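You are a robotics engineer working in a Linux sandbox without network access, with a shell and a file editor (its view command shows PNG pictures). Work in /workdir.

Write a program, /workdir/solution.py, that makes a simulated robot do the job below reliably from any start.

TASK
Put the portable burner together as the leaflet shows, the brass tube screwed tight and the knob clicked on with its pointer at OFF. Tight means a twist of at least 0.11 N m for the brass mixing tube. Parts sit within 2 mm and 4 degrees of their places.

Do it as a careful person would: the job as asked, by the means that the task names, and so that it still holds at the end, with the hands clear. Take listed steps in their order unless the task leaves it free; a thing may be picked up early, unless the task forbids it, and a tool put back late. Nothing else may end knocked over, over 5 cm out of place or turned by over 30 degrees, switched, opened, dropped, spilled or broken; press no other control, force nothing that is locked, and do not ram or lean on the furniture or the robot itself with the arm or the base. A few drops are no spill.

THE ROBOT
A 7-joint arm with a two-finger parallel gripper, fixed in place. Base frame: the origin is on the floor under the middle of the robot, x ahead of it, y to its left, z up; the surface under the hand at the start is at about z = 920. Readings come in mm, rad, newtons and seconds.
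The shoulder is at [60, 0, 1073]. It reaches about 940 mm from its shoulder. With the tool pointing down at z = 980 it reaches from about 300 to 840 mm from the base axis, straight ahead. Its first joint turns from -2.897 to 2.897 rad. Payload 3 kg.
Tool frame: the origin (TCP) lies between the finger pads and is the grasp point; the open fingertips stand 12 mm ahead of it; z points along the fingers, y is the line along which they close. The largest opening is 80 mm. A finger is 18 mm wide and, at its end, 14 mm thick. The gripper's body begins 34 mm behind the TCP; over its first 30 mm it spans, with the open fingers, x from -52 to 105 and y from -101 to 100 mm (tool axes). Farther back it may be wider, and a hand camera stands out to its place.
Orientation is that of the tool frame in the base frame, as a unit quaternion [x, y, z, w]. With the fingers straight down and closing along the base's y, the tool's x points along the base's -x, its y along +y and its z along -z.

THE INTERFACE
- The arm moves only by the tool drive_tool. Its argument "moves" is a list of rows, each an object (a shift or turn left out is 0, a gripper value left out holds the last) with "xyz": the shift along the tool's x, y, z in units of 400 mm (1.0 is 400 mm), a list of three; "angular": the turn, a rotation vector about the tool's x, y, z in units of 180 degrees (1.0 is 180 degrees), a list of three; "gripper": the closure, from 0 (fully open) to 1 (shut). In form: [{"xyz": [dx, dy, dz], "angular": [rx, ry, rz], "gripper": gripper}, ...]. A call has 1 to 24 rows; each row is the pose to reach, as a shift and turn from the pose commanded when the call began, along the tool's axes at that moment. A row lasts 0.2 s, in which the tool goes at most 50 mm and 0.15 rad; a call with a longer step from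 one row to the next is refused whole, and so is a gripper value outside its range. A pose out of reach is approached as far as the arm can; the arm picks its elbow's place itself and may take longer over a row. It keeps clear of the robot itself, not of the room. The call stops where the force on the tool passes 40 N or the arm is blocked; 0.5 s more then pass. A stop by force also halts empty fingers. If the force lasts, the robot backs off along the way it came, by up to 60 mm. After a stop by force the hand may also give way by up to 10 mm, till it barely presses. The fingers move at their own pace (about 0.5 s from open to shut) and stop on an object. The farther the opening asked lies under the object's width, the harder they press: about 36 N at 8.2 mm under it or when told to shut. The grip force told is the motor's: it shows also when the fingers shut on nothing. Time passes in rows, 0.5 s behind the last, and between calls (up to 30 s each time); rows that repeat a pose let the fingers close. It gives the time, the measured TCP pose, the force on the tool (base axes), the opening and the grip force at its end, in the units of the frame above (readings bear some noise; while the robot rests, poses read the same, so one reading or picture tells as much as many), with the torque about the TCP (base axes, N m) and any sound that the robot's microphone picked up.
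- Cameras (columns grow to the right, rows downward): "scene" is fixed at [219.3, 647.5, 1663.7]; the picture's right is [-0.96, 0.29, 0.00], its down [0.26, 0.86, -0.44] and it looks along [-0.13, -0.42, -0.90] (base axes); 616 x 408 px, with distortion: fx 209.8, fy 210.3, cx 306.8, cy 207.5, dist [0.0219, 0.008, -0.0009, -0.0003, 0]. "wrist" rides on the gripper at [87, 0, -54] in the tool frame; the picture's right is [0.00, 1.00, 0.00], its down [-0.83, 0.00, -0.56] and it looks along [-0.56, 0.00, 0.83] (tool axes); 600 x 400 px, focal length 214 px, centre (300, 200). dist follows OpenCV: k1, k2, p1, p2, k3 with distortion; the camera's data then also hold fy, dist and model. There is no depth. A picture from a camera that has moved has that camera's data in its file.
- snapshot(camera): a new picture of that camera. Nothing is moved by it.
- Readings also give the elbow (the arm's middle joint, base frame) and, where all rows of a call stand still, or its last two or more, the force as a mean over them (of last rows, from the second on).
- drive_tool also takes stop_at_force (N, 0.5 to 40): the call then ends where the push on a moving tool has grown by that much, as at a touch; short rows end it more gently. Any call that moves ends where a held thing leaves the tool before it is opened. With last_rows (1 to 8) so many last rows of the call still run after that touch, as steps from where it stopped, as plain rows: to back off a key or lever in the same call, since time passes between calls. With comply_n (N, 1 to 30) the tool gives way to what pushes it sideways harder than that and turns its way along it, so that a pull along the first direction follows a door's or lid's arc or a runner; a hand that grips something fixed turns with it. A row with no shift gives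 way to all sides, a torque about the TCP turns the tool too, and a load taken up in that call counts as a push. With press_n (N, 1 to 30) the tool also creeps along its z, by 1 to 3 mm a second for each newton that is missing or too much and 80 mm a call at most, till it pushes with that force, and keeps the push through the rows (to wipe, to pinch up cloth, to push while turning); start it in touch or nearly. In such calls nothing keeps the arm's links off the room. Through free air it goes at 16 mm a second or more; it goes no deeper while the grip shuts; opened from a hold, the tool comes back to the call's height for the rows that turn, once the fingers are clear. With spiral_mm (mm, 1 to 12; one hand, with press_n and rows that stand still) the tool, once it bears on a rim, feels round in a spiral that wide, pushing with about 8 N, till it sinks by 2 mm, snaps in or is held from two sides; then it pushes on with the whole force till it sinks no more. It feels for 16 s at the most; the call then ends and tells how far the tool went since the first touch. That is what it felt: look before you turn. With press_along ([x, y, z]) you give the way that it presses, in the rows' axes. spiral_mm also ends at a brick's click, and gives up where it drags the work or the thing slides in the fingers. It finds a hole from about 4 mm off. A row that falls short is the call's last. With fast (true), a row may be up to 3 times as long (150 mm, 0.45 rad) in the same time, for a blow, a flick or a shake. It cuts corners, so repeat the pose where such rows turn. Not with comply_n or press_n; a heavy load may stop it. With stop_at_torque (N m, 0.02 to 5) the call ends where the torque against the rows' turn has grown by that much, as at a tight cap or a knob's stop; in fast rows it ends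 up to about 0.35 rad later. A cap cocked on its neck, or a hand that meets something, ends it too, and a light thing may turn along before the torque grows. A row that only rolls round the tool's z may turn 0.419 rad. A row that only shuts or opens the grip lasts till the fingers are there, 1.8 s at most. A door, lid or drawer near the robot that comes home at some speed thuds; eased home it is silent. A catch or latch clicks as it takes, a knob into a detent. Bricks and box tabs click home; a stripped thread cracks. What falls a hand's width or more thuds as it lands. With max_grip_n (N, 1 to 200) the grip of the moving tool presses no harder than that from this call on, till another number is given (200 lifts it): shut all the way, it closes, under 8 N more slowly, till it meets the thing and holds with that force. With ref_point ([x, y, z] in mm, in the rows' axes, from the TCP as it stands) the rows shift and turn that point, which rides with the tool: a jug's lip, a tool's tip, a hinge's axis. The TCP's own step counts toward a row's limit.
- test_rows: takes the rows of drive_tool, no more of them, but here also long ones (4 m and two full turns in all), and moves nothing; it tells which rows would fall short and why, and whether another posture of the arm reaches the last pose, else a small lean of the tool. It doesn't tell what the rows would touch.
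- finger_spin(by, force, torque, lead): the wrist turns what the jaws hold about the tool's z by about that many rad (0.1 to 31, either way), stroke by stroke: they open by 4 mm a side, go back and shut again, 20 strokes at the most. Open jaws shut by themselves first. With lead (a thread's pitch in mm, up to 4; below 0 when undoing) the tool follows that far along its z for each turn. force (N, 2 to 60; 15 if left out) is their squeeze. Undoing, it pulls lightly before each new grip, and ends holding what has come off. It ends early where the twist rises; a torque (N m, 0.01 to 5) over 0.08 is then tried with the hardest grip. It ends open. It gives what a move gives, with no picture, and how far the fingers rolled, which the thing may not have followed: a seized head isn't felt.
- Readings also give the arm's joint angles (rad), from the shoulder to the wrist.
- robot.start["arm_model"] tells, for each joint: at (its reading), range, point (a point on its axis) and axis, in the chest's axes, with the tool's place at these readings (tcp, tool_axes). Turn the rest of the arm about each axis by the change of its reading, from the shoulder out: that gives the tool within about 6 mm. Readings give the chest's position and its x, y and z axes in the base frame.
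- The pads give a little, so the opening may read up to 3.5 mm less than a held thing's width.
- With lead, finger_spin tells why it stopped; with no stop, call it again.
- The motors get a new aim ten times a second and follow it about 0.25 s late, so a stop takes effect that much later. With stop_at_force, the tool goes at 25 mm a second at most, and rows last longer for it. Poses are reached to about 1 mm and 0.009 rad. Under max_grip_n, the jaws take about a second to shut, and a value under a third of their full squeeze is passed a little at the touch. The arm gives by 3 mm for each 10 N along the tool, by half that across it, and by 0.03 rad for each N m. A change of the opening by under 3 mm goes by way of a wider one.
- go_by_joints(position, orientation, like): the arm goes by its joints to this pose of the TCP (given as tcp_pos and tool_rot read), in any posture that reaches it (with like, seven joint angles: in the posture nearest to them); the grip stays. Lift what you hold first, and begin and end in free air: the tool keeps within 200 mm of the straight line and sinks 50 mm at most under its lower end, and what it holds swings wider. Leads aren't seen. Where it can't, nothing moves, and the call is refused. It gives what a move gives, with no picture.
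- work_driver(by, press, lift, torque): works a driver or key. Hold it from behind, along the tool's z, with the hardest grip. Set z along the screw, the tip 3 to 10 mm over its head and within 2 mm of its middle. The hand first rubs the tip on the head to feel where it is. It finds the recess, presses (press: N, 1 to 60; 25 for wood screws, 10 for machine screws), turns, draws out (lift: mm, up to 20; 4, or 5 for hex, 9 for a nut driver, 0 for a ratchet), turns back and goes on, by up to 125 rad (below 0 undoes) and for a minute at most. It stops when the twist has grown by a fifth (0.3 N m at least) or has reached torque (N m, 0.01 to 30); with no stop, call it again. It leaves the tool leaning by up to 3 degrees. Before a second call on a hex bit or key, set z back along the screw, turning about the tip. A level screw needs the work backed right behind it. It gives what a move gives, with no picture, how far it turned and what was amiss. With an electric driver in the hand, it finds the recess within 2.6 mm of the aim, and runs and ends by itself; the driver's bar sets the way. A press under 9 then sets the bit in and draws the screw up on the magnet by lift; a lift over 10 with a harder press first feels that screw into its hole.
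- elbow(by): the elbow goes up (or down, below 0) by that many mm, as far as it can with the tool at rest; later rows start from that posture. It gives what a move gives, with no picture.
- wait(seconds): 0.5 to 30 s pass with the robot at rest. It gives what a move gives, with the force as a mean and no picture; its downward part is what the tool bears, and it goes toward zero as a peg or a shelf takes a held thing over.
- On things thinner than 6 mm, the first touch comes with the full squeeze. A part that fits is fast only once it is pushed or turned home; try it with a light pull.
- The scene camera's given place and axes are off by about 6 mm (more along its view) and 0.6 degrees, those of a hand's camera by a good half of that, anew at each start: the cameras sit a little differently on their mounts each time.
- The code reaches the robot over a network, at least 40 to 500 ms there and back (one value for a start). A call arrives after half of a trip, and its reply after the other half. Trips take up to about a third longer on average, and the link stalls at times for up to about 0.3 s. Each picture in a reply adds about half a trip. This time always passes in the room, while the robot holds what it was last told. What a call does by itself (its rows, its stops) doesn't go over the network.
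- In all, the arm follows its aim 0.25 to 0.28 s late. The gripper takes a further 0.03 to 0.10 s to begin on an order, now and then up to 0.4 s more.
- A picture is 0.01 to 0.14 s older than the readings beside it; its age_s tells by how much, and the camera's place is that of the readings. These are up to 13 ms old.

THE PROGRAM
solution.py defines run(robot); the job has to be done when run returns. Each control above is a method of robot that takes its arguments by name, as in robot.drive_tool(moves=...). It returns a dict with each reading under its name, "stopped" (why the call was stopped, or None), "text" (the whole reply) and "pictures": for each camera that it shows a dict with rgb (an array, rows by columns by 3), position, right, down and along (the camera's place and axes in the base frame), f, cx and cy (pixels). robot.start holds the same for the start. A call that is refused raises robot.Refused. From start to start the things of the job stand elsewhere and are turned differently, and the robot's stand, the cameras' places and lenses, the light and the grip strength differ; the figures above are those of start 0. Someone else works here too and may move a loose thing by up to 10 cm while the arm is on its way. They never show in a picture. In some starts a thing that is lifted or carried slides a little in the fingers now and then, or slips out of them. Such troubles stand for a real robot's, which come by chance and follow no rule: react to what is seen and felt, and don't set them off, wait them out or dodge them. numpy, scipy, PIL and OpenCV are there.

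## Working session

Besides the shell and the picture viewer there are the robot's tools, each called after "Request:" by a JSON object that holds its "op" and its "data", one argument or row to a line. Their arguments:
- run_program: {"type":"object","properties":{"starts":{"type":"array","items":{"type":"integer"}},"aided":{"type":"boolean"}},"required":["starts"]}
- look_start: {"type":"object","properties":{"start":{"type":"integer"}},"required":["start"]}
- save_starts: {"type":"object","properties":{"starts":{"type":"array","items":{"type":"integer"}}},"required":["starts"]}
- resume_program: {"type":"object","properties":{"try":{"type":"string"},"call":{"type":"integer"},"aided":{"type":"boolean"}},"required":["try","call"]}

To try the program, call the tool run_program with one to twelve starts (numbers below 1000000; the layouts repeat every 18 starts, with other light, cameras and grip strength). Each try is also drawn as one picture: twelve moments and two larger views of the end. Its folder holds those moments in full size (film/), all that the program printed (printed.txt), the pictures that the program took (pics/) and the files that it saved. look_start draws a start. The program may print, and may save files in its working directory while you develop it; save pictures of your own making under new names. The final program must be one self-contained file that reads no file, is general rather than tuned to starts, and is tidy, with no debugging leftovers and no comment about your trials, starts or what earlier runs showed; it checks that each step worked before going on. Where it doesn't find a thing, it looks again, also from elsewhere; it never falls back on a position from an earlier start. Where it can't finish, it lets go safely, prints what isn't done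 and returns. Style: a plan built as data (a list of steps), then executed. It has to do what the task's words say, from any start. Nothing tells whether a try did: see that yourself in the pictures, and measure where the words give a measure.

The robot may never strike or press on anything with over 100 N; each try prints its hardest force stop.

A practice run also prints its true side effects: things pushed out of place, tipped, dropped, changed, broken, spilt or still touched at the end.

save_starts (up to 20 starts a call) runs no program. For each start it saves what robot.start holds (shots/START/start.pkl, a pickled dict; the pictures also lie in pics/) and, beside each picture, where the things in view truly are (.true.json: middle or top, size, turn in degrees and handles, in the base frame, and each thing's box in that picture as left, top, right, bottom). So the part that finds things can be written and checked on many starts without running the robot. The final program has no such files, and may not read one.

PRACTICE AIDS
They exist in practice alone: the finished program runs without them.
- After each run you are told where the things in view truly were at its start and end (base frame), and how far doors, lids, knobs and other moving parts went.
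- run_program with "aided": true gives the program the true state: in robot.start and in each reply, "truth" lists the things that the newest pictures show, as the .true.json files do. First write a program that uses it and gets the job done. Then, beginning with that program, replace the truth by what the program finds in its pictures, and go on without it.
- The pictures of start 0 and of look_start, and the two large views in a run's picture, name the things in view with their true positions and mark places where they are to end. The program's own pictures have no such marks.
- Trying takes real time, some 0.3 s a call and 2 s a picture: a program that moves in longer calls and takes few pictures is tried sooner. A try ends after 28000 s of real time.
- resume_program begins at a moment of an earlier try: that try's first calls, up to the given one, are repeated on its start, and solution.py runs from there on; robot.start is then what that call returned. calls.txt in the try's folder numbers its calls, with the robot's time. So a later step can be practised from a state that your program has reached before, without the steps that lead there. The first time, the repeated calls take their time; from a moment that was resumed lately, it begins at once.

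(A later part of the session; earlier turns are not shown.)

```bash
cd /workdir; cat src/05_paint.py src/10_solids.py src/20_vision.py
```

```text
# ---------------------------------------------------------------- paints

COUNTER, IRON, BRASS, BORE, STEEL, RIM, SHADE, WOOD, WHITE, RED, BLUE, HIDDEN = range(12)

GREY, YELLOWNESS, REDNESS = (0.33, 0.34, 0.33), (0.25, 0.15, -1.0), (0.6, -0.6, -0.4)

# A paint's least and greatest lightness and warmth, as logarithms of the ratio to the counter around it.
TINTS = {COUNTER: (-0.7, 0.5, -0.2, 0.25), IRON: (-9, 0.1, -9, -0.06), BRASS: (-9, 9, 0.3, 9),
         RIM: (0.1, 9, -9, 0), SHADE: (-9, 9, -9, -0.03), WHITE: (0.1, 9, -9, 0)}


def contrast_table():
    """For two paints: the mix of red, green and blue that is higher on the first than on the second."""
    table = np.zeros((HIDDEN + 1, HIDDEN + 1, 3))
    pairs = [(p, IRON, GREY) for p in (STEEL, RIM, WHITE)]
    pairs += [(BRASS, p, YELLOWNESS) for p in (COUNTER, STEEL, RIM, SHADE, BLUE, WHITE)]
    pairs += [(BRASS, p, (0.8, 0.3, -0.5)) for p in (IRON, BORE)]
    pairs += [(COUNTER, IRON, (1.2, 0.3, -0.8)), (WOOD, IRON, (0.7, 0.3, 0)), (WOOD, COUNTER, (0.8, 0.2, -1.0)),
              (RIM, SHADE, GREY), (RIM, COUNTER, (-0.3, 0.2, 0.8)), (RED, STEEL, REDNESS),
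              (WHITE, COUNTER, GREY), (WHITE, BLUE, (0.7, 0.3, 0)), (BLUE, COUNTER, (-0.8, 0, 0.7)),
              (BLUE, IRON, (-0.3, 0.2, 0.8))]
    for high, low, mix in pairs:
        table[high, low], table[low, high] = mix, np.negative(mix)
    return table


CONTRAST = contrast_table()


# ---------------------------------------------------------------- shapes

class Spun:
    """A closed (radius, height) outline spun about z; a paint for each of its sides."""

    def __init__(self, outline, paint, at=np.eye(4)):
        self.a = np.array(outline, float)
        self.b = np.roll(self.a, -1, 0)
        self.paints = np.broadcast_to(paint, len(self.a))
        self.at = at

    def hit(self, eye, rays):
        """How far each ray goes till it meets the solid, and the paint there."""
        far = np.full((len(self.a), len(rays)), np.inf)
        for k, ((r0, z0), (r1, z1)) in enumerate(zip(self.a, self.b)):
            if z0 == z1:
                t = (z0 - eye[2]) / rays[:, 2]
                r = np.linalg.norm(eye[:2] + t[:, None] * rays[:, :2], axis=1)
                far[k] = np.where(((r - r0) * (r - r1) <= 0) & (t > 0), t, np.inf)
            elif r0 or r1:
                slope = (r1 - r0) / (z1 - z0)
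                r, dr = r0 + slope * (eye[2] - z0), slope * rays[:, 2]
                a = (rays[:, :2] ** 2).sum(1) - dr ** 2
                b = rays[:, :2] @ eye[:2] - r * dr
                root = np.sqrt(b * b - a * (eye[:2] @ eye[:2] - r * r))
                for t in ((-b - root) / a, (-b + root) / a):
                    z = eye[2] + t * rays[:, 2]
                    far[k] = np.where(((z - z0) * (z - z1) <= 0) & (t > 0) & (t < far[k]), t, far[k])
        return far.min(0), self.paints[far.argmin(0)]

    def edges(self, eye, spacing):
        """Points and directions along its rims and along its sides as the eye sees them."""
        points, along = [], []
        for (r0, z0), (r1, z1) in zip(self.a, self.b):
            if r0 > 0:
                angles = np.linspace(0, 360, int(np.clip(2 * np.pi * r0 / spacing, 16, 120)), endpoint=False)
                points.append(r0 * heading(angles) + (0, 0, z0))
                along.append(heading(angles + 90))
            if r0 == r1 and 0 < r0 < np.hypot(*eye[:2]) and z1 - z0 > 2:
                heights = np.arange(z0 + 1, z1 - 0.5, spacing)
                for side in (-1, 1):
                    angle = np.arctan2(eye[1], eye[0]) + side * np.arccos(r0 / np.hypot(*eye[:2]))
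                    points.append(r0 * heading(np.degrees(angle)) + np.outer(heights, (0, 0, 1)))
                    along.append(np.tile((0.0, 0, 1), (len(heights), 1)))
        return np.concatenate(points), np.concatenate(along)


class Plate:
    """A closed (x, z) outline, drawn out along y to the given thickness."""

    def __init__(self, outline, thick, paint, at=np.eye(4)):
        self.a = np.array(outline, float)
        self.b = np.roll(self.a, -1, 0)
        self.half, self.paint, self.at = thick / 2, paint, at

    def hit(self, eye, rays):
        far = np.full(len(rays), np.inf)
        t_face = (np.copysign(self.half, eye[1]) - eye[1]) / rays[:, 1]
        x, z = eye[0] + t_face * rays[:, 0], eye[2] + t_face * rays[:, 2]
        on_face = np.zeros(len(rays), bool)
        for (x0, z0), (x1, z1) in zip(self.a, self.b):
            on_face ^= ((z0 > z) != (z1 > z)) & (x < x0 + (z - z0) * (x1 - x0) / (z1 - z0))
            cross = rays[:, 0] * (z1 - z0) - rays[:, 2] * (x1 - x0)
            t = ((x0 - eye[0]) * (z1 - z0) - (z0 - eye[2]) * (x1 - x0)) / cross
            s = ((x0 - eye[0]) * rays[:, 2] - (z0 - eye[2]) * rays[:, 0]) / cross
            met = (s >= 0) & (s <= 1) & (t > 0) & (t < far) & (abs(eye[1] + t * rays[:, 1]) <= self.half)
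            far = np.where(met, t, far)
        far = np.where(on_face & (t_face > 0) & (t_face < far), t_face, far)
        return far, np.full(len(rays), self.paint)

    def edges(self, eye, spacing):
        lines = []
        for (x0, z0), (x1, z1) in zip(self.a, self.b):
            h = self.half
            lines += [((x0, y, z0), (x1, y, z1)) for y in (-h, h)] + [((x0, -h, z0), (x0, h, z0))]
        points, along = [np.zeros((0, 3))], [np.zeros((0, 3))]
        for start, end in np.array(lines):
            length = np.linalg.norm(end - start)
            if length > 2.5:
                n = int(np.clip(length / spacing, 1, 30))
                share = 0.5 + (np.arange(n) + 0.5 - n / 2) / n * (length - 2) / length
                points.append(start + np.outer(share, end - start))
                along.append(np.tile(unit(end - start), (n, 1)))
        return np.concatenate(points), np.concatenate(along)


def block(x0, x1, thick, z0, z1, paint, at=np.eye(4)):
    return Plate([(x0, z0), (x1, z0), (x1, z1), (x0, z1)], thick, paint, at)


def disc(radius, z0, z1, paint, at=np.eye(4)):
    return Spun([(0, z0), (radius, z0), (radius, z1), (0, z1)], paint, at)


def moved(shape, T):
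    solids = [copy(solid) for solid in shape]
    for solid in solids:
        solid.at = T @ solid.at
    return solids


def rim_points(shape, spacing):
    """Points along all edges of a shape."""
    return np.concatenate([apply(solid.at, solid.edges(np.zeros(3), spacing)[0]) for solid in shape])


def cast(eye, rays, bodies):
    """For each ray: the distance to the first thing met, its paint and its index in bodies."""
    far = np.full(len(rays), np.inf)
    paint, owner = np.full(len(rays), COUNTER), np.full(len(rays), -1)
    with np.errstate(all="ignore"):
        for k, (shape, T) in enumerate(bodies):
            for solid in shape:
                back = inv(T @ solid.at)
                t, p = solid.hit(apply(back, eye), rays @ back[:3, :3].T)
                nearer = t < far
                far[nearer], paint[nearer], owner[nearer] = t[nearer], p[nearer], k
    return far, paint, owner


# ---------------------------------------------------------------- fitting outlines to pictures

def given_pose(picture):
    """Where the robot holds a picture's camera to have been."""
    left, _, right = np.linalg.svd(np.stack([picture[k] for k in ("right", "down", "along")], 1))
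    T = pose(picture["position"])
    T[:3, :3] = left @ right
    return T


class View:
    """One picture of the hand's camera, with the tool's pose and opening."""

    def __init__(self, picture, mount, tool, gap):
        self.rgb = np.asarray(picture["rgb"], np.float32)
        self.given = given_pose(picture)
        self.camera = self.given @ mount
        self.focal = picture["f"]
        self.centre = np.array([picture["cx"], picture["cy"]]) - 0.5
        self.tool = tool
        self.own = [(gripper_shape(gap), self.tool)]

    @property
    def eye(self):
        return self.camera[:3, 3]

    def pixels(self, points, camera=None):
        q = apply(inv(self.camera if camera is None else camera), points)
        return q[..., :2] / np.maximum(q[..., 2:], 1.0) * self.focal + self.centre

    def rays(self, pixels):
        return unit(np.c_[(pixels - self.centre) / self.focal, np.ones(len(pixels))]) @ self.camera[:3, :3].T

    def slopes(self, blur):
        """The colours' change along columns and rows, as a share of the brightness there."""
        soft = cv2.GaussianBlur(self.rgb, (0, 0), blur)
        return np.stack(np.gradient(soft, axis=(1, 0)), 2) / (20 + soft.mean(2))[..., None, None]

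    def within(self, pixels, margin=3):
        return ((pixels > margin) & (pixels < np.array(self.rgb.shape[1::-1]) - 1 - margin)).all(-1)

    def colours(self, pixels, image=None):
        image = self.rgb if image is None else image
        at = np.clip(pixels, -9, 9999).reshape(-1, 2).astype(np.float32)
        count = len(at)
        at = np.resize(at, (count // 1024 + 1, 1024, 2))
        found = cv2.remap(image, at, None, cv2.INTER_LINEAR, borderMode=cv2.BORDER_REPLICATE)
        return found.reshape(-1, *image.shape[2:])[:count].reshape(pixels.shape[:-1] + image.shape[2:])


class Outline:
    """Those edges of a body that show in a view as a change of paint."""

    def __init__(self, view, shape, T, others=(), spacing=2.0, whole=False):
        self.view = view
        points, along = [], []
        for solid in shape:
            p, a = solid.edges(apply(inv(T @ solid.at), view.eye), spacing)
            points.append(apply(solid.at, p))
            along.append(a @ solid.at[:3, :3].T)
        points, along = np.concatenate(points), np.concatenate(along)
        sight = apply(T, points) - view.eye
        depth = np.linalg.norm(sight, axis=1)
        across = unit(np.cross(sight, along @ T[:3, :3].T)) * (depth / view.focal)[:, None]
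        bodies = [(shape, T)] + ([] if whole else list(others) + view.own)
        clear = 1.0 if whole else 2.2
        rays = unit(np.concatenate([sight + k * across for k in (0.15, -0.15, clear, -clear)]))
        far, paint, owner = (a.reshape(4, -1) for a in cast(view.eye, rays, bodies))
        first = far[:2].argmin(0), np.arange(len(points))
        lighter = np.subtract(owner[0] == 0, owner[1] == 0, dtype=int) * (paint[0] == paint[1])
        mix = CONTRAST[paint[0], paint[1]] + np.outer(lighter, GREY)    # of two things alike, the nearer is better lit
        keep = (owner[first] == 0) & (abs(far[first] - depth) < 4) & mix.any(1)
        keep &= (paint[0] == paint[2]) & (paint[1] == paint[3]) & (whole | view.within(view.pixels(sight + view.eye), 5))
        self.points, self.along, self.mix = points[keep], along[keep], mix[keep]
        self.across = across[keep] @ T[:3, :3]

    def normals(self, T, camera=None):
        """The way across each edge in the picture, towards the side that its mix makes higher."""
        at, along, side = (self.view.pixels(apply(T, self.points + step), camera)
                           for step in (0, 0.1 * self.along, self.across))
        normal = unit(along - at)[:, ::-1] * (1, -1)
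        return normal * np.sign(((side - at) * normal).sum(1))[:, None]

    def search(self, T, reach, camera=None):
        """Looks across each edge for its step in colour, up to reach pixels away."""
        at = self.view.pixels(apply(T, self.points), camera)
        self.normal = self.normals(T, camera)
        along = self.normal[:, ::-1] * (1, -1)
        steps = np.arange(-reach - 2, reach + 2.1, 0.5)
        line = at[:, None] + steps[:, None] * self.normal[:, None]
        colour = sum(self.view.colours(line + k * along[:, None]) for k in (-1, 0, 1)) / 3
        rise = 2 * ndimage.gaussian_filter1d((colour * self.mix[:, None]).sum(2), 1.2, order=1, mode="nearest")
        rise = np.maximum(rise, -0.5 * rise)    # a gleam can reverse a step
        peak = (rise >= np.roll(rise, 1, 1)) & (rise >= np.roll(rise, -1, 1)) & (abs(steps) <= reach)
        best = np.clip((peak * rise * np.exp(-0.5 * (steps / reach) ** 2)).argmax(1), 1, len(steps) - 2)
        rows = np.arange(len(at))
        before, top, after = (rise[rows, best + k] for k in (-1, 0, 1))
        self.strength = np.where(peak[rows, best], top, 0) / (20 + colour[rows, best].mean(1))
        offset = steps[best] + 0.25 * np.clip((before - after) / np.minimum(before - 2 * top + after, -1e-6), -2, 2)
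        self.found = at + offset[:, None] * self.normal
        self.weight = np.clip((self.strength - 0.015) / 0.08, 0, 1)

    def misses(self, T, camera=None):
        return ((self.view.pixels(apply(T, self.points), camera) - self.found) * self.normal).sum(1)


@dataclass
class Fit:
    pose: np.ndarray
    share: float      # of the edge points, the share that lies on a step in colour
    count: int        # how many edge points showed
    mount: np.ndarray

    @property
    def evidence(self):
        """How many more edge points are in place than are not."""
        return self.count * (2 * self.share - 1)


def fit(views, shape, T, slack, others=(), reaches=(8, 4, 2, 2), frame=None, mount_slack=None):
    """Fits a body's pose to the views.

    slack is how far each of its three shifts and turns may be off (0: it is known), along the base's axes
    or those of frame. With mount_slack, the camera's seat on the hand is fitted as well.
    """
    frame = pose(T[:3, 3]) if frame is None else frame
    slack = np.concatenate([slack, np.zeros(6) if mount_slack is None else mount_slack])
    free = slack > 0

    def unpack(x):
        full = np.zeros(12)
        full[free] = x * slack[free]
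        return frame @ pose(full[:3], full[3:6]) @ inv(frame) @ T, pose(full[6:9], full[9:])

    def misses(x):
        body, mount = unpack(x)
        return np.concatenate([o.misses(body, o.view.camera @ mount) for o in outlines])

    x, outlines = np.zeros(free.sum()), []
    for k, reach in enumerate(reaches):
        body, mount = unpack(x)
        if k % 2 == 0:
            outlines = [o for o in (Outline(v, shape, body, others) for v in views) if len(o.points)]
            if not outlines:
                return Fit(T, 0.0, 0, np.eye(4))
        for o in outlines:
            o.search(body, reach, o.view.camera @ mount)
        weight = np.concatenate([o.weight for o in outlines])
        for scale in (reach / 2, reach / 3, reach / 4, reach / 5):
            r = misses(x)
            J = np.stack([misses(x + 0.01 * e) - r for e in np.eye(len(x))], 1) / 0.01
            w = weight / (1 + (r / scale) ** 2) ** 2
            x = x - np.linalg.solve(J.T @ (J * w[:, None]) + np.eye(len(x)), J.T @ (w * r) + x)
    body, mount = unpack(x)
    good = (abs(misses(x)) < 0.9) & (weight > 0.15)
    return Fit(body, good.mean(), len(good), mount)


def best_fit(views, shape, starts, slack, others, **options):
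    """The best of the fits from several starting poses."""
    return max((fit(views, shape, T, slack, others, **options) for T in starts), key=lambda found: found.evidence)
```

```bash
cd /workdir; for s in 80 41 86 9 17; do echo "== $s"; cat runs/030_start$s/printed.txt | head -20; grep -c . runs/030_start$s/log.txt; done; cat dev/log.py | head -80
```

```text
== 80
Trying again: stopped in row 1: the held thing left the tool.
Trying again: it is not where it was.
Trying again: stopped in row 2: the held thing left the tool.
Trying again: it doesn't go into its place.
The burner is put together.
599
== 41
Trying again: stopped in row 6: the held thing left the tool.
Trying again: a part doesn't sit right.
The burner is put together.
436
== 86
Trying again: it has slipped from the fingers.
Trying again: stopped in row 11: the held thing left the tool.
Trying again: stopped in row 13: the held thing left the tool.
The burner is put together.
446
== 9
Trying again: it is not where it was.
The burner is put together.
445
== 17
The burner is put together.
438


# ---- development layer
import pickle as _pk, time as _time, traceback as _tb, sys as _sys
np.set_printoptions(suppress=True, linewidth=250, precision=1)
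_F = open('log.txt', 'w', buffering=1)
_S = {'n': 0, 'job': None, 'truth': None}
_SKIP = ('clock', 'tcp_pos', 'tool_rot', 'wrist_force', 'moment', 'finger_gap', 'grip_force', 'joint', 'elbow', 'chest', 'mean force')
def _log(*a): print(*a, file=_F)
def _who():
    f = _sys._getframe(2); out = []
    while f and len(out) < 3:
        if f.f_code.co_name not in ('go', 'move', 'drive', 'w', '<listcomp>', '<genexpr>', 'lift', 'call', 'ask', 'look') and not f.f_code.co_name.startswith('_'): out.append(f.f_code.co_name)
        f = f.f_back
    return '<'.join(out[:2])
def _d(T): return f"{T[:3,3]} r{turn_of(T)}"
def _true(t):
    T = flat(*t['centre'][:2], t['foot_top_z'][0], t['yaw']); n = t['name']
    if 'case' in n: T = T @ pose((0, 19, 58))
    if 'wok' in n and t['tilt'] < 20: T = T @ pose((22.3, 0, 0))
    if 'knob' in n: T = T @ flat(0, 0, 0, 90)
    return T
def _near(thing, T):
    c = [t for t in _S['truth'] or [] if t['name'] == thing.kind.name or 'case' in t['name'] and thing.kind is CASE]
    if not c: return ''
    t = min(c, key=lambda t: apart(_true(t), T))
    return f" TRUE-me {(_true(t) - T)[:3,3]} yaw {wrap(yaw_of(_true(t)) - yaw_of(T)):.0f} tilt {t['tilt']}"
class _Robot:
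    def __init__(s, r): s.r = r; s.start = r.start; s.Refused = r.Refused
    def __getattr__(s, name):
        def w(**k):
            rep = getattr(s.r, name)(**k); _S['n'] += 1
            if name == 'snapshot':
                _S['truth'] = rep.get('truth'); j = _S['job']; pic = dict(rep['pictures'][k['camera']]); pic['rgb'] = cv2.imencode('.png', np.asarray(pic['rgb']))[1]
                th = j.scene.things
                _pk.dump({'pic': pic, 'mount': j.arm.mount, 'gap': j.arm.gap, 'off': np.mean(j.arm.offsets + [np.zeros(3)], 0), 'keys': list(rep), 'truth': rep.get('truth'),
                          'things': [(t.place if not t.leads or t is j.case else None, th.index(t.on) if isinstance(t.on, Thing) else None if t.on is None else 'arm') for t in th]}, open(f"snap_{_S['n']:03d}_{_who().replace('<', '-')}.pkl", 'wb'))
                _log(f"{_S['n']:3d} look {_who()}")
                seen = _S.setdefault('seen', {})
                for i, t in enumerate(rep.get('truth') or []):
                    if 'wok' in t['name'] and t['tilt'] < 20: continue
                    old = seen.get(t['name']); seen[t['name']] = t
                    if old and not (j.held and j.held.kind.name == t['name']) and (np.linalg.norm(np.subtract(old['centre'], t['centre'])) > 4 or abs(old['tilt'] - t['tilt']) > 4): _log('    MOVED', t['name'], old['centre'], '->', t['centre'], 'yaw', old['yaw'], t['yaw'], 'tilt', t['tilt'])
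            else:
                _pk.dump((name, k, {a: b for a, b in rep.items() if a not in ('pictures', 'truth')}), _D)
                o = {a: b for a, b in k.items() if a not in ('moves', 'press_along')}
                _log(f"{_S['n']:3d} {rep['clock']:6.1f} {name[:6]} {_who()} n{len(k.get('moves', []))} {o or ''} p={np.array(rep['tcp_pos'])} F={np.array(rep['wrist_force'])} gap={rep['finger_gap']} q3={rep['joint angles'][2]:.1f}", ' | '.join(l[:110] for l in rep['text'].split('\n') if not l.startswith(_SKIP)))
            return rep
        return w
def _wrap(cls, name, after):
    old = getattr(cls, name)
    def w(s, *a, **k):
        r = old(s, *a, **k); after(s, r, *a, **k); return r
    setattr(cls, name, w)
_wrap(Scene, 'judge', lambda s, r, thing, views, T, *a: _log(f"    judge {thing.kind.name} {r.pose[:2,3]} moved {apart(r.pose, T):.1f} share {r.share:.2f}/{r.count}{_near(thing, r.pose)}") if 'search' not in _who() else None)
_wrap(Scene, 'search', lambda s, r, thing, *a, **k: _log(f"    search {thing.kind.name} {r}" + (f" {thing.pose[:2,3]}{_near(thing, thing.pose)}" if r else '')))
_wrap(Scene, 'search_fallen', lambda s, r, thing, *a: _log(f"    FALLEN {thing.kind.name} {r} tilts {len(a[2])} " + (f"{_d(thing.pose)}{_near(thing, thing.pose)}" if r else '') + f" cpu {_time.process_time():.0f}"))
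def _fit(*a, **k):
    r = _fit0(*a, **k)
    if _sys._getframe(1).f_code.co_name != 'gain': _S['last'] = r
    return r
_fit0, fit = fit, _fit
_wrap(Scene, 'inspect', lambda s, r, thing, views: _log(f"    SEATED {thing.kind.name} {'ABSENT ' if r is None else ''}{_d(inv(thing.pose) @ _S['last'].pose)} share {_S['last'].share:.2f}/{_S['last'].count} views {len(views)}{_near(thing, thing.pose)} cpu {_time.process_time():.0f}"))
_wrap(Scene, 'gain', lambda s, r, thing, views, found: _log(f"    gain {thing.kind.name} {r:.0f} of {found.evidence:.0f} ({found.share:.2f}) at {found.pose[:3,3]} tilt {tilt_of(found.pose):.0f}"))
_wrap(Scene, 'examine', lambda s, r, thing, views: _log(f"    EXAMINE {thing.kind.name} known {thing.known} mid {apply(thing.pose, (0, 0, thing.kind.height / 2))} axis {thing.pose[:3,2]*10} yaw {yaw_of(thing.pose)-90:.0f}", [(t['centre'], t['tilt'], t['yaw']) for t in _S['truth'] or [] if t['name'] == thing.kind.name]))
def _bf(*a, **k):
    r = _bf0(*a, **k); _S['fit'] = r; _S['starts'] = len(a[2]); return r
_bf0, best_fit = best_fit, _bf
def _hold(s, r, *a):
    if not s.hold.shows and not a: return
    f = _S.get('fit') if s.hold.shows else None
    _log(f"    hold {s.held.place[:3,3]} lean {(s.held.place[:2,2]*57.3)}" + (f" fit {f.share:.2f}/{f.count}/{_S['starts']}" if f else '') + _near(s.held, s.held.pose))
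_wrap(Job, 'check_hold', _hold)
_D = open('drives.pkl', 'wb', buffering=0)
_wrap(Job, 'miss', lambda s, r, seat: _log(f"    miss {r} turn {turn_of(s.held.pose @ inv(seat.pose))}"))
_wrap(Job, 'approach', lambda s, r, *a: _log(f"    grasp cost {r[0].cost:.1f} lean {180 - tilt_of(r[0].tool()):.0f} wrist {wrist_turn(r[0].tool()):.0f} width {r[0].hold.width} {'stop' if r[0].seat.on is None else ''} cpu {_time.process_time():.0f}"))
_wrap(Job, '__init__', lambda s, r, *a: _S.update(job=s))
_wrap(Setback, '__init__', lambda s, r, *a: _log('SETBACK', a))
_wrap(Stuck, '__init__', lambda s, r, *a: _log('STUCK', a))
_fp = Job.fit_part
```

```bash
cd /workdir; grep -n "SETBACK" runs/030_start80/log.txt; n=$(grep -n "doesn't go into" runs/030_start80/log.txt | head -1 | cut -d: -f1); sed -n "$((n-62)),$((n+32))p" runs/030_start80/log.txt | cut -c1-230
```

```text
82:SETBACK ('stopped in row 1: the held thing left the tool',)
96:SETBACK ('it is not where it was',)
254:SETBACK ('stopped in row 2: the held thing left the tool',)
518:SETBACK ("it doesn't go into its place",)
    SEATED wok support finger [ 0.4 -0.1  0.1] r[-0.4 -0.   0.1] share 0.84/103 views 1 TRUE-me [0.4 0.2 0. ] yaw -0 tilt 0 cpu 120
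===== wok support finger
309  686.4 drive_ travel<approach n14  p=[ 626.  -145.1 1109.9] F=[-0.2  0.   0.4] gap=21.8 q3=-0.2 
310 look approach<pick_up
    judge case [591.7  56.3] moved 1.4 share 0.93/68 TRUE-me [ 1.2 -1.6  0. ] yaw -0 tilt 0
    judge finger rest [ 602.4 -223.6] moved 0.5 share 0.85/247 TRUE-me [ 0.6 -0.4  0. ] yaw 0 tilt 0
    grasp cost 9.8 lean 0 wrist 107 width 8  cpu 121
311  688.3 drive_ pick_up<fit_part n5  p=[ 626.7 -145.8 1041.3] F=[ 0.1 -0.1  0.5] gap=21.8 q3=-0.2 
312 look pick_up<fit_part
    judge wok support finger [ 626.9 -145. ] moved 0.2 share 0.92/163 TRUE-me [0.4 0.3 0. ] yaw 0 tilt 0
313  690.2 drive_ pick_up<fit_part n5  p=[ 628.3 -149.9 1023.4] F=[-1.3 -0.4 -0.2] gap=21.8 q3=-0.2 
314  692.2 drive_ pick_up<fit_part n7 {'stop_at_force': 6} p=[ 626.7 -146.4 1001.4] F=[ 0.5 -0.5 -0.2] gap=21.8 q3=-0.2 
315  693.3 drive_ settle<pick_up n2  p=[ 626.7 -146.5 1001.7] F=[-0.2 -0.7 -0.3] gap=21.8 q3=-0.2 
316  694.3 drive_ settle<pick_up n2  p=[ 626.5 -147.2 1001.5] F=[ 0.3 -0.8 -0.6] gap=21.8 q3=-0.2 
317  695.4 drive_ open_to<pick_up n1  p=[ 626.6 -147.2 1001.5] F=[ 0.7 -0.8 -0.7] gap=7.9 q3=-0.2 
318  697.2 drive_ draw_up<pick_up n6 {'stop_at_force': 12} p=[ 626.3 -147.  1022.1] F=[-0.6  0.  -2.2] gap=7.9 q3=-0.2 
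319  699.2 drive_ travel<bring_over n4  p=[ 625.9 -144.8 1064.9] F=[-0.5 -0.3 -2.1] gap=7.9 q3=-0.2 
320  703.9 drive_ travel<bring_over n20  p=[ 659.   -21.1 1087.4] F=[-0.6  1.1 -0.9] gap=7.9 q3=-0.2 
321 look bring_over<touch_down
    hold [-2.   0.  69.5] lean [0.1 0. ] TRUE-me [0.6 0.3 0.2] yaw 0 tilt 0
    judge case [592.2  55. ] moved 0.1 share 1.00/38 TRUE-me [ 0.8 -0.3  0. ] yaw -0 tilt 0
322  706.2 drive_ touch_down<set_down n7 {'stop_at_force': 4} p=[ 658.9  -19.8 1065.2] F=[-0.2  1.3 -2. ] gap=7.9 q3=-0.2 
323  707.3 drive_ settle<touch_down n2  p=[ 658.1  -20.9 1064.8] F=[ 0.   0.1 -1.1] gap=7.9 q3=-0.2 
324  708.3 drive_ settle<touch_down n2  p=[ 658.1  -20.9 1064.7] F=[ 0.2  0.6 -1.2] gap=7.9 q3=-0.2 
325  711.3 drive_ touch_down<set_down n14 {'stop_at_force': 4} p=[ 657.9  -20.1 1047.7] F=[ 0.9 -0.4 -0.6] gap=7.9 q3=-0.2 stopped in row 12: the force on the tool changed by as much as was asked; the commanded pose now lies on th
    miss [0.1 0.2 0.2] turn [ 0.1 -0.3 -0.1]
326  712.3 drive_ open_to<let_go n1  p=[ 657.   -19.  1047.5] F=[ 0.4 -0.8  0.8] gap=20.0 q3=-0.2 
327  714.4 drive_ withdraw<fit_part n7  p=[ 659.6  -19.2 1087.1] F=[ 0.6  0.6 -0.2] gap=20.0 q3=-0.2 
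328  717.5 drive_ travel<look_at n10  p=[ 554.2   57.2 1149.6] F=[-0.2 -0.1 -0.1] gap=20.0 q3=-0.1 
329 look look_at<check_seats
    judge case [591.9  55.1] moved 0.3 share 0.99/196 TRUE-me [ 1.  -0.4  0. ] yaw -0 tilt 0
    SEATED wok support finger [-0.2  0.1 -0.1] r[ 0.2 -0.3  0. ] share 0.98/92 views 1 TRUE-me [0.5 0.8 0. ] yaw -0 tilt 0 cpu 123
===== wok support finger
330  722.0 drive_ travel<approach n14  p=[ 570.4 -147.7 1110.7] F=[-0.8  0.2  0.6] gap=21.8 q3=-0.4 
331 look approach<pick_up
    judge case [591.9  56. ] moved 0.8 share 1.00/34 TRUE-me [ 1.  -1.3  0. ] yaw -0 tilt 0
    judge finger rest [ 602.1 -223.5] moved 0.8 share 0.88/149 TRUE-me [ 0.9 -0.5  0. ] yaw 0 tilt 0
    judge gas knob [ 423.6 -241.7] moved 0.6 share 0.99/96 TRUE-me [ 1.4 -0.3  0. ] yaw -0 tilt 0
    grasp cost 8.3 lean 0 wrist 108 width 8  cpu 124
332  723.9 drive_ pick_up<fit_part n5  p=[ 575.3 -148.9 1040.8] F=[-0.3 -0.4  1.2] gap=21.8 q3=-0.4 
333 look pick_up<fit_part
    judge wok support finger [ 572.7 -146. ] moved 0.9 share 0.87/163 TRUE-me [ 0.5 -0.7 -0. ] yaw 0 tilt 0
334  725.8 drive_ pick_up<fit_part n5  p=[ 571.6 -147.7 1022.7] F=[-0.6  0.2  0.8] gap=21.8 q3=-0.4 
335  727.9 drive_ pick_up<fit_part n7 {'stop_at_force': 6} p=[ 571.6 -149.2 1002.5] F=[ 0.5 -0.3 -0.6] gap=21.8 q3=-0.4 
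336  728.9 drive_ settle<pick_up n2  p=[ 571.7 -149.1 1002.6] F=[ 0.  -1.1 -0.1] gap=21.8 q3=-0.4 
337  729.9 drive_ settle<pick_up n2  p=[ 573.  -148.2 1002.6] F=[ 0.   0.8 -0.1] gap=21.8 q3=-0.4 
338  731.0 drive_ open_to<pick_up n1  p=[ 573.  -148.2 1002.6] F=[0.  0.  0.2] gap=7.8 q3=-0.4 
339  732.9 drive_ draw_up<pick_up n6 {'stop_at_force': 12} p=[ 572.7 -148.2 1022.1] F=[ 0.   0.7 -2.3] gap=7.2 q3=-0.4 
340  735.3 drive_ travel<bring_over n7  p=[ 572.2 -146.8 1163.9] F=[-0.3  0.2 -0.8] gap=7.1 q3=-0.4 
341  738.0 drive_ travel<bring_over n10  p=[ 667.2  120.4 1165.2] F=[ 0.7  0.6 -2.5] gap=7.1 q3=-0.2 
342  739.6 drive_ travel<bring_over n5  p=[ 667.3  120.8 1089.9] F=[-0.2  0.2 -0.4] gap=7.1 q3=-0.2 
343 look bring_over<touch_down
    hold [-2.1  0.  70.6] lean [-0.1  0. ] TRUE-me [  2.1   0.1 -23.4] yaw 0 tilt 3
    judge case [591.9  55.3] moved 0.2 share 0.78/32 TRUE-me [ 1.1 -0.6  0. ] yaw -0 tilt 0
344  741.5 drive_ touch_down<set_down n7 {'stop_at_force': 4} p=[ 666.   120.8 1080.9] F=[ 0.  -0.5  0.6] gap=7.1 q3=-0.2 stopped in row 5: the force on the tool changed by as much as was asked; the commanded pose now lies on the 
345  743.4 drive_ draw_up<set_down n6 {'stop_at_force': 12} p=[ 666.7  121.3 1098.6] F=[ 0.2  0.3 -1. ] gap=7.1 q3=-0.2 
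346  744.7 drive_ travel<bring_over n2  p=[ 666.8  121.7 1086.9] F=[-0.5 -0.7 -1.7] gap=7.1 q3=-0.2 
347 look bring_over<touch_down
    hold [-2.1  0.  70.6] lean [-0.1  0. ] TRUE-me [  1.8   0.5 -22.2] yaw 1 tilt 2
    judge case [591.7  55.4] moved 0.2 share 0.78/32 TRUE-me [ 1.3 -0.7  0. ] yaw -0 tilt 0
348  746.5 drive_ touch_down<set_down n7 {'stop_at_force': 4} p=[ 667.2  121.3 1081. ] F=[ 0.2 -0.5  0.1] gap=7.1 q3=-0.2 stopped in row 4: the force on the tool changed by as much as was asked; the commanded pose now lies on the 
349  748.3 drive_ draw_up<set_down n6 {'stop_at_force': 12} p=[ 665.5  122.3 1099.8] F=[ 0.3  0.  -1.3] gap=7.1 q3=-0.2 
SETBACK ("it doesn't go into its place",)
350  753.1 drive_ travel<bring_over n16  p=[ 466.2  590.3 1041.3] F=[ 0.   0.1 -2.2] gap=7.1 q3=0.1 
351  754.1 drive_ travel<bring_over n2  p=[ 466.5  591.7 1031.5] F=[ 0.   0.  -1.9] gap=7.1 q3=0.1 
352 look bring_over<touch_down
    hold [-2.1  0.  70.6] lean [-0.1  0. ] TRUE-me [  0.1   1.4 -22.7] yaw 0 tilt 3
353  756.5 drive_ touch_down<put_aside n8 {'stop_at_force': 4} p=[ 463.1  588.7 1011.1] F=[-0.5 -0.3  0. ] gap=7.1 q3=0.1 stopped in row 8: the force on the tool changed by as much as was asked; the commanded pose now lies on the 
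354  758.3 drive_ press<put_aside n6 {'press_n': 5} p=[ 463.1  588.8 1011.1] F=[-0.1 -0.9  2.3] gap=7.1 q3=0.1 
355  760.4 drive_ open_to<let_go n1  p=[ 463.1  588.7 1011. ] F=[-1.   0.3  0.4] gap=19.1 q3=0.1 
356  762.6 drive_ withdraw<put_aside n8  p=[ 462.9  589.4 1047.6] F=[0.2 0.1 0.3] gap=19.1 q3=0.1 
===== wok support finger
357  764.9 drive_ travel<approach n5  p=[ 464.5  590.7 1110.4] F=[-0.2 -0.1  1. ] gap=22.1 q3=0.1 
358 look approach<pick_up
    judge wok support finger [463.1 593.7] moved 1.9 share 1.00/80 TRUE-me [-0.1  0.6 -0. ] yaw 0 tilt 0
    grasp cost 8.0 lean 0 wrist 34 width 8  cpu 126
359  766.8 drive_ pick_up<fit_part n5  p=[ 463.8  590.1 1030.4] F=[ 0.2 -0.1  0.8] gap=22.1 q3=0.2 
360 look pick_up<fit_part
    judge wok support finger [463.2 593.7] moved 1.8 share 0.97/160 TRUE-me [-0.2  0.6 -0. ] yaw -0 tilt 0
361  768.7 drive_ pick_up<fit_part n5  p=[ 462.7  590.8 1009.1] F=[ 0.2 -0.6 -0.2] gap=22.1 q3=0.1 
362  770.7 drive_ pick_up<fit_part n7 {'stop_at_force': 6} p=[463.3 592.  991.1] F=[ 0.7  0.  -0.6] gap=22.1 q3=0.1 
363  771.8 drive_ open_to<pick_up n1  p=[463.2 592.1 990.9] F=[ 0.7 -0.3  2.3] gap=7.7 q3=0.1 
364  773.6 drive_ draw_up<pick_up n6 {'stop_at_force': 12} p=[ 461.8  591.7 1009.2] F=[-0.9 -0.5 -1.5] gap=7.7 q3=0.1 
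365  775.6 drive_ travel<bring_over n4  p=[ 463.4  592.1 1039.6] F=[ 0.1 -0.9 -1.9] gap=7.7 q3=0.2 
366  779.5 drive_ travel<bring_over n16  p=[ 668.2  122.4 1085.4] F=[ 0.2  0.1 -1.9] gap=7.7 q3=-0.2 
367 look bring_over<touch_down
    hold [-2.2  0.  70.9] lean [0.1 0. ] TRUE-me [ 1.  -0.3 -0.7] yaw -0 tilt 0
    judge case [591.6  55.3] moved 0.1 share 0.97/72 TRUE-me [ 1.4 -0.6  0. ] yaw -0 tilt 0
368  781.8 drive_ touch_down<set_down n7 {'stop_at_force': 4} p=[ 665.2  119.7 1068.3] F=[ 0.   0.1 -0.4] gap=7.7 q3=-0.2 
369  782.8 drive_ settle<touch_down n2  p=[ 666.5  120.5 1065.7] F=[-0.1 -0.3 -1.6] gap=7.7 q3=-0.2 
370  786.0 drive_ touch_down<set_down n14 {'stop_at_force': 4} p=[ 667.4  120.2 1048.5] F=[ 0.5 -0.3  0.7] gap=7.7 q3=-0.2 stopped in row 12: the force on the tool changed by as much as was asked; the commanded pose now lies on th
    miss [ 0.6 -0.9 -0.4] turn [-0.1 -0.   0.1]
371  787.3 drive_ open_to<let_go n1  p=[ 667.4  120.1 1048.6] F=[0.4 0.7 0. ] gap=19.8 q3=-0.2 
372  789.4 drive_ withdraw<fit_part n7  p=[ 667.6  120.9 1089.6] F=[0.3 1.4 0.2] gap=19.8 q3=-0.2 
373  792.2 drive_ travel<look_at n8  p=[ 551.2   60.  1149.6] F=[ 0.4  0.6 -0.4] gap=19.8 q3=-0.2 
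```

```bash
cd /workdir; n=$(grep -n "sit right" runs/030_start41/log.txt | head -1 | cut -d: -f1); sed -n "$((n-42)),$((n+22))p" runs/030_start41/log.txt | cut -c1-230; grep "grasp cost" runs/030_start9/log.txt runs/030_start17/log.txt | cut -c1-120
```

```text
217  506.7 drive_ pick_up<fit_part n6  p=[ 662.8 -283.9  984.7] F=[0.6 0.5 0. ] gap=48.7 q3=-0.0 
218 look pick_up<fit_part
    judge gas knob [ 661.7 -280.7] moved 0.8 share 0.93/110 TRUE-me [ 0.3 -0.3  0. ] yaw -1 tilt 0
219  508.8 drive_ pick_up<fit_part n5  p=[ 661.8 -282.1  963.8] F=[-0.6  0.2  0.8] gap=48.7 q3=-0.0 
220  511.0 drive_ pick_up<fit_part n7 {'stop_at_force': 6} p=[ 662.1 -282.3  944. ] F=[-0.1 -0.1 -0.2] gap=48.7 q3=-0.0 
221  512.6 drive_ open_to<pick_up n1  p=[ 662.1 -282.3  944. ] F=[-0.3  1.1  0.9] gap=34.7 q3=-0.0 
222  514.7 drive_ draw_up<pick_up n6 {'stop_at_force': 12} p=[ 661.7 -282.3  964.2] F=[ 0.9  0.7 -1. ] gap=34.7 q3=-0.0 
223  517.2 drive_ travel<bring_over n7  p=[ 661.4 -282.6 1115.5] F=[-1.   0.7 -0.4] gap=34.7 q3=-0.0 
224  521.0 drive_ travel<bring_over n15  p=[ 500.8   -0.  1114.7] F=[-0.3 -1.  -0.1] gap=34.7 q3=0.3 
225  522.7 drive_ travel<bring_over n5  p=[ 500.    -0.9 1042.7] F=[-0.1  0.6  0.5] gap=34.7 q3=0.3 
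226 look bring_over<touch_down
    hold [ 2.6  0.  23.9] lean [-9.9 -0. ] TRUE-me [0.8 0.1 0.1] yaw -0 tilt 0
    judge case [619.8  -0.1] moved 0.4 share 0.99/98 TRUE-me [0.2 0.1 0. ] yaw -0 tilt 0
227  525.4 drive_ touch_down<set_down n7 {'stop_at_force': 4} p=[ 500.3   -0.3 1021.7] F=[ 0.4  0.2 -0.9] gap=34.7 q3=0.3 
228  528.6 drive_ touch_down<set_down n14 {'stop_at_force': 4} p=[ 500.     0.2 1004.3] F=[-0.4 -0.9 -2.5] gap=34.7 q3=0.3 heard: snap | stopped in row 12: the force on the tool changed by as much as was asked; the commanded pose 
    miss [-0.2  0.4  0.3] turn [ 0.1 -0.  -0.2]
229  531.3 drive_ press<click_on n10 {'press_n': 11} p=[ 500.     0.2 1004.3] F=[-5.5 -0.5 11.1] gap=34.7 q3=0.3 
    miss [-0.1  0.4  0.3] turn [ 0.2 -0.2 -0.3]
230  532.9 drive_ open_to<let_go n1  p=[ 500.     0.2 1004.3] F=[-0.1 -0.1 -0.8] gap=43.9 q3=0.3 
231  535.0 drive_ withdraw<fit_part n7  p=[ 499.4   -0.2 1038.4] F=[ 0.1  0.1 -1.1] gap=43.9 q3=0.3 
232 look fit_part<advance
    MOVED gas knob [502.0, -1.0, 1030.0] -> [502.0, 0.0, 991.0] yaw -90.0 -91.0 tilt 0
    judge case [619.5  -0.2] moved 0.3 share 0.99/73 TRUE-me [0.5 0.2 0. ] yaw 0 tilt 0
    judge gas knob [502.   -0.1] moved 0.5 share 0.89/100 TRUE-me [-0.   0.1  0. ] yaw -1 tilt 0
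    SEATED gas knob [ 0.5 -0.   0. ] r[ 0.   0.  -0.2] share 0.89/100 views 1 TRUE-me [0.5 0.1 0. ] yaw -1 tilt 0 cpu 54
233  537.1 drive_ travel<look_at n2  p=[ 499.6   -0.2 1040.4] F=[ 0.1  0.4 -1. ] gap=43.9 q3=0.3 
234  539.3 drive_ travel<look_at n7  p=[ 580.2    0.4 1149.8] F=[-0.2  0.5  0. ] gap=43.9 q3=0.3 
235 look look_at<check_seats
236  543.2 drive_ travel<look_at n12  p=[ 579.6    0.5 1150. ] F=[ 0.1  0.2 -1. ] gap=43.9 q3=0.2 
237 look look_at<check_seats
    judge case [619.7  -0.5] moved 0.3 share 0.99/363 TRUE-me [0.3 0.5 0. ] yaw -0 tilt 0
    SEATED small burner cap [0.9 0.5 0. ] r[0. 0. 0.] share 0.65/99 views 2 TRUE-me [0.3 0.5 0. ] yaw -170 tilt 0 cpu 55
    SEATED wok support finger [0.1 0.4 0.5] r[ 3.5 -0.3  0.3] share 0.89/186 views 2 TRUE-me [-1.3  1.9  0. ] yaw -0 tilt 4 cpu 56
    SEATED wok support finger [0.3 0.6 0.1] r[ 0.1  0.3 -0.3] share 0.94/204 views 2 TRUE-me [-0.3  0.1  0. ] yaw -0 tilt 0 cpu 56
    SEATED wok support finger [ 0.8 -0.  -0. ] r[ 0.3 -0.3 -0.2] share 0.95/151 views 2 TRUE-me [-0.  -0.2  0. ] yaw -0 tilt 0 cpu 56
    SEATED wok support finger [-0. -0. -0.] r[ 0.  -0.3 -0.1] share 0.97/77 views 2 TRUE-me [0.  0.1 0. ] yaw -0 tilt 0 cpu 56
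    judge gas knob [501.4  -0.5] moved 0.3 share 0.98/165 TRUE-me [0.6 0.5 0. ] yaw -1 tilt 0
    SEATED gas knob [-0.3  0.1  0. ] r[ 0.   0.  -0.3] share 0.98/165 views 2 TRUE-me [0.3 0.5 0. ] yaw -1 tilt 0 cpu 56
238  549.6 drive_ travel<look_at n20  p=[ 579.7    0.1 1149.9] F=[ 0.4 -0.8  0.1] gap=43.9 q3=0.3 
239 look look_at<check_seats
    judge case [619.5  -0.6] moved 0.2 share 0.99/557 TRUE-me [0.5 0.6 0. ] yaw -0 tilt 0
    SEATED wok support finger [-0.1  0.2  0.5] r[ 3.4 -0.2  0.2] share 0.93/288 views 3 TRUE-me [-1.2  2.   0. ] yaw -0 tilt 4 cpu 57
SETBACK ("a part doesn't sit right",)
===== wok support finger
240  555.3 drive_ travel<approach n18  p=[ 544.2  -66.3 1110.2] F=[ 0.1  0.1 -0.1] gap=19.7 q3=0.2 
241 look approach<pick_up
    judge case [619.4  -0.1] moved 0.5 share 1.00/199 TRUE-me [0.6 0.1 0. ] yaw -0 tilt 0
    grasp cost 8.1 lean 3 wrist 53 width 8  cpu 58
242  557.1 drive_ pick_up<fit_part n3  p=[ 544.7  -66.9 1087.8] F=[ 0.  -0.9 -0.6] gap=19.7 q3=0.2 
243 look pick_up<fit_part
    judge wok support finger [548.1 -72.6] moved 0.5 share 0.85/179 TRUE-me [-1.9  1.8 -0.5] yaw -0 tilt 4
244  559.3 drive_ pick_up<fit_part n5  p=[ 545.4  -66.5 1068.6] F=[ 0.  -0.3  0. ] gap=19.7 q3=0.2 
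245  561.5 drive_ pick_up<fit_part n7 {'stop_at_force': 6} p=[ 546.2  -67.9 1048.6] F=[ 0.6  0.1 -0.3] gap=19.7 q3=0.2 
246  562.7 drive_ open_to<pick_up n1  p=[ 546.3  -67.9 1048.7] F=[-0.3 -0.4 -0.3] gap=7.6 q3=0.2 
247  564.7 drive_ draw_up<pick_up n6 {'stop_at_force': 12} p=[ 545.8  -67.7 1068.2] F=[-0.4  0.4 -1.1] gap=7.6 q3=0.2 
248  566.4 drive_ travel<bring_over n3  p=[ 545.8  -67.7 1089.7] F=[ 0.7 -0.5 -1.3] gap=7.6 q3=0.2 
249  567.7 drive_ travel<bring_over n3  p=[ 548.7  -71.7 1090.3] F=[-0.2  0.7 -1.6] gap=7.6 q3=0.1 
250  568.9 drive_ travel<bring_over n2  p=[ 548.7  -71.7 1087.9] F=[-0.2 -0.6 -1.3] gap=7.6 q3=0.1 
251 look bring_over<touch_down
    hold [ 2.  -0.  70.3] lean [-0.  0.] TRUE-me [ 1.   0.5 -0.1] yaw 0 tilt 0
    judge case [619.6  -0.2] moved 0.4 share 0.99/162 TRUE-me [0.4 0.2 0. ] yaw -0 tilt 0
252  571.7 drive_ touch_down<set_down n7 {'stop_at_force': 4} p=[ 548.3  -70.7 1065.7] F=[-0.7 -0.3 -0.8] gap=7.6 q3=0.1 
253  574.9 drive_ touch_down<set_down n14 {'stop_at_force': 4} p=[ 548.6  -70.6 1048.6] F=[0.5 0.5 0.5] gap=7.6 q3=0.1 stopped in row 12: the force on the tool changed by as much as was asked; the commanded pose now lies on the r
    miss [-0.2  0.5  0.3] turn [ 0.  -0.1 -0.1]
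254  576.0 drive_ open_to<let_go n1  p=[ 548.6  -70.6 1048.6] F=[-0.1 -0.5 -0.4] gap=19.7 q3=0.1 
runs/030_start9/log.txt:    grasp cost 23.3 lean 10 wrist 88 width 21.4  cpu 21
runs/030_start9/log.txt:    grasp cost 21.5 lean 0 wrist 26 width 21.4  cpu 27
runs/030_start9/log.txt:    grasp cost 14.6 lean 0 wrist 42 width 2  cpu 30
runs/030_start9/log.txt:    grasp cost 14.0 lean 0 wrist 40 width 20.4  cpu 34
runs/030_start9/log.txt:    grasp cost 9.0 lean 0 wrist 42 width 21.2  cpu 37
runs/030_start9/log.txt:    grasp cost 8.0 lean 0 wrist 56 width 33.6  cpu 40
runs/030_start9/log.txt:    grasp cost 31.7 lean 8 wrist 4 width 36.7 stop cpu 63
runs/030_start9/log.txt:    grasp cost 8.0 lean 0 wrist 39 width 36.7  cpu 67
runs/030_start9/log.txt:    grasp cost 9.4 lean 0 wrist 117 width 8  cpu 69
runs/030_start9/log.txt:    grasp cost 9.1 lean 0 wrist 119 width 8  cpu 72
runs/030_start9/log.txt:    grasp cost 9.8 lean 0 wrist 106 width 8  cpu 74
runs/030_start9/log.txt:    grasp cost 8.3 lean 0 wrist 107 width 8  cpu 76
runs/030_start9/log.txt:    grasp cost 11.0 lean 5 wrist 47 width 35  cpu 80
runs/030_start17/log.txt:    grasp cost 23.4 lean 10 wrist 105 width 21.4  cpu 26
runs/030_start17/log.txt:    grasp cost 14.6 lean 0 wrist 36 width 2  cpu 29
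runs/030_start17/log.txt:    grasp cost 14.0 lean 0 wrist 38 width 20.4  cpu 32
runs/030_start17/log.txt:    grasp cost 9.0 lean 0 wrist 38 width 21.2  cpu 35
runs/030_start17/log.txt:    grasp cost 8.0 lean 0 wrist 40 width 33.6  cpu 39
runs/030_start17/log.txt:    grasp cost 10.9 lean 10 wrist -2 width 36.7  cpu 41
runs/030_start17/log.txt:    grasp cost 9.7 lean 0 wrist -52 width 8  cpu 43
runs/030_start17/log.txt:    grasp cost 9.0 lean 0 wrist -55 width 8  cpu 46
runs/030_start17/log.txt:    grasp cost 9.7 lean 0 wrist -42 width 8  cpu 48
runs/030_start17/log.txt:    grasp cost 8.5 lean 0 wrist -45 width 8  cpu 51
runs/030_start17/log.txt:    grasp cost 27.5 lean 8 wrist -18 width 35 stop cpu 76
runs/030_start17/log.txt:    grasp cost 10.6 lean 5 wrist 117 width 35  cpu 83
```

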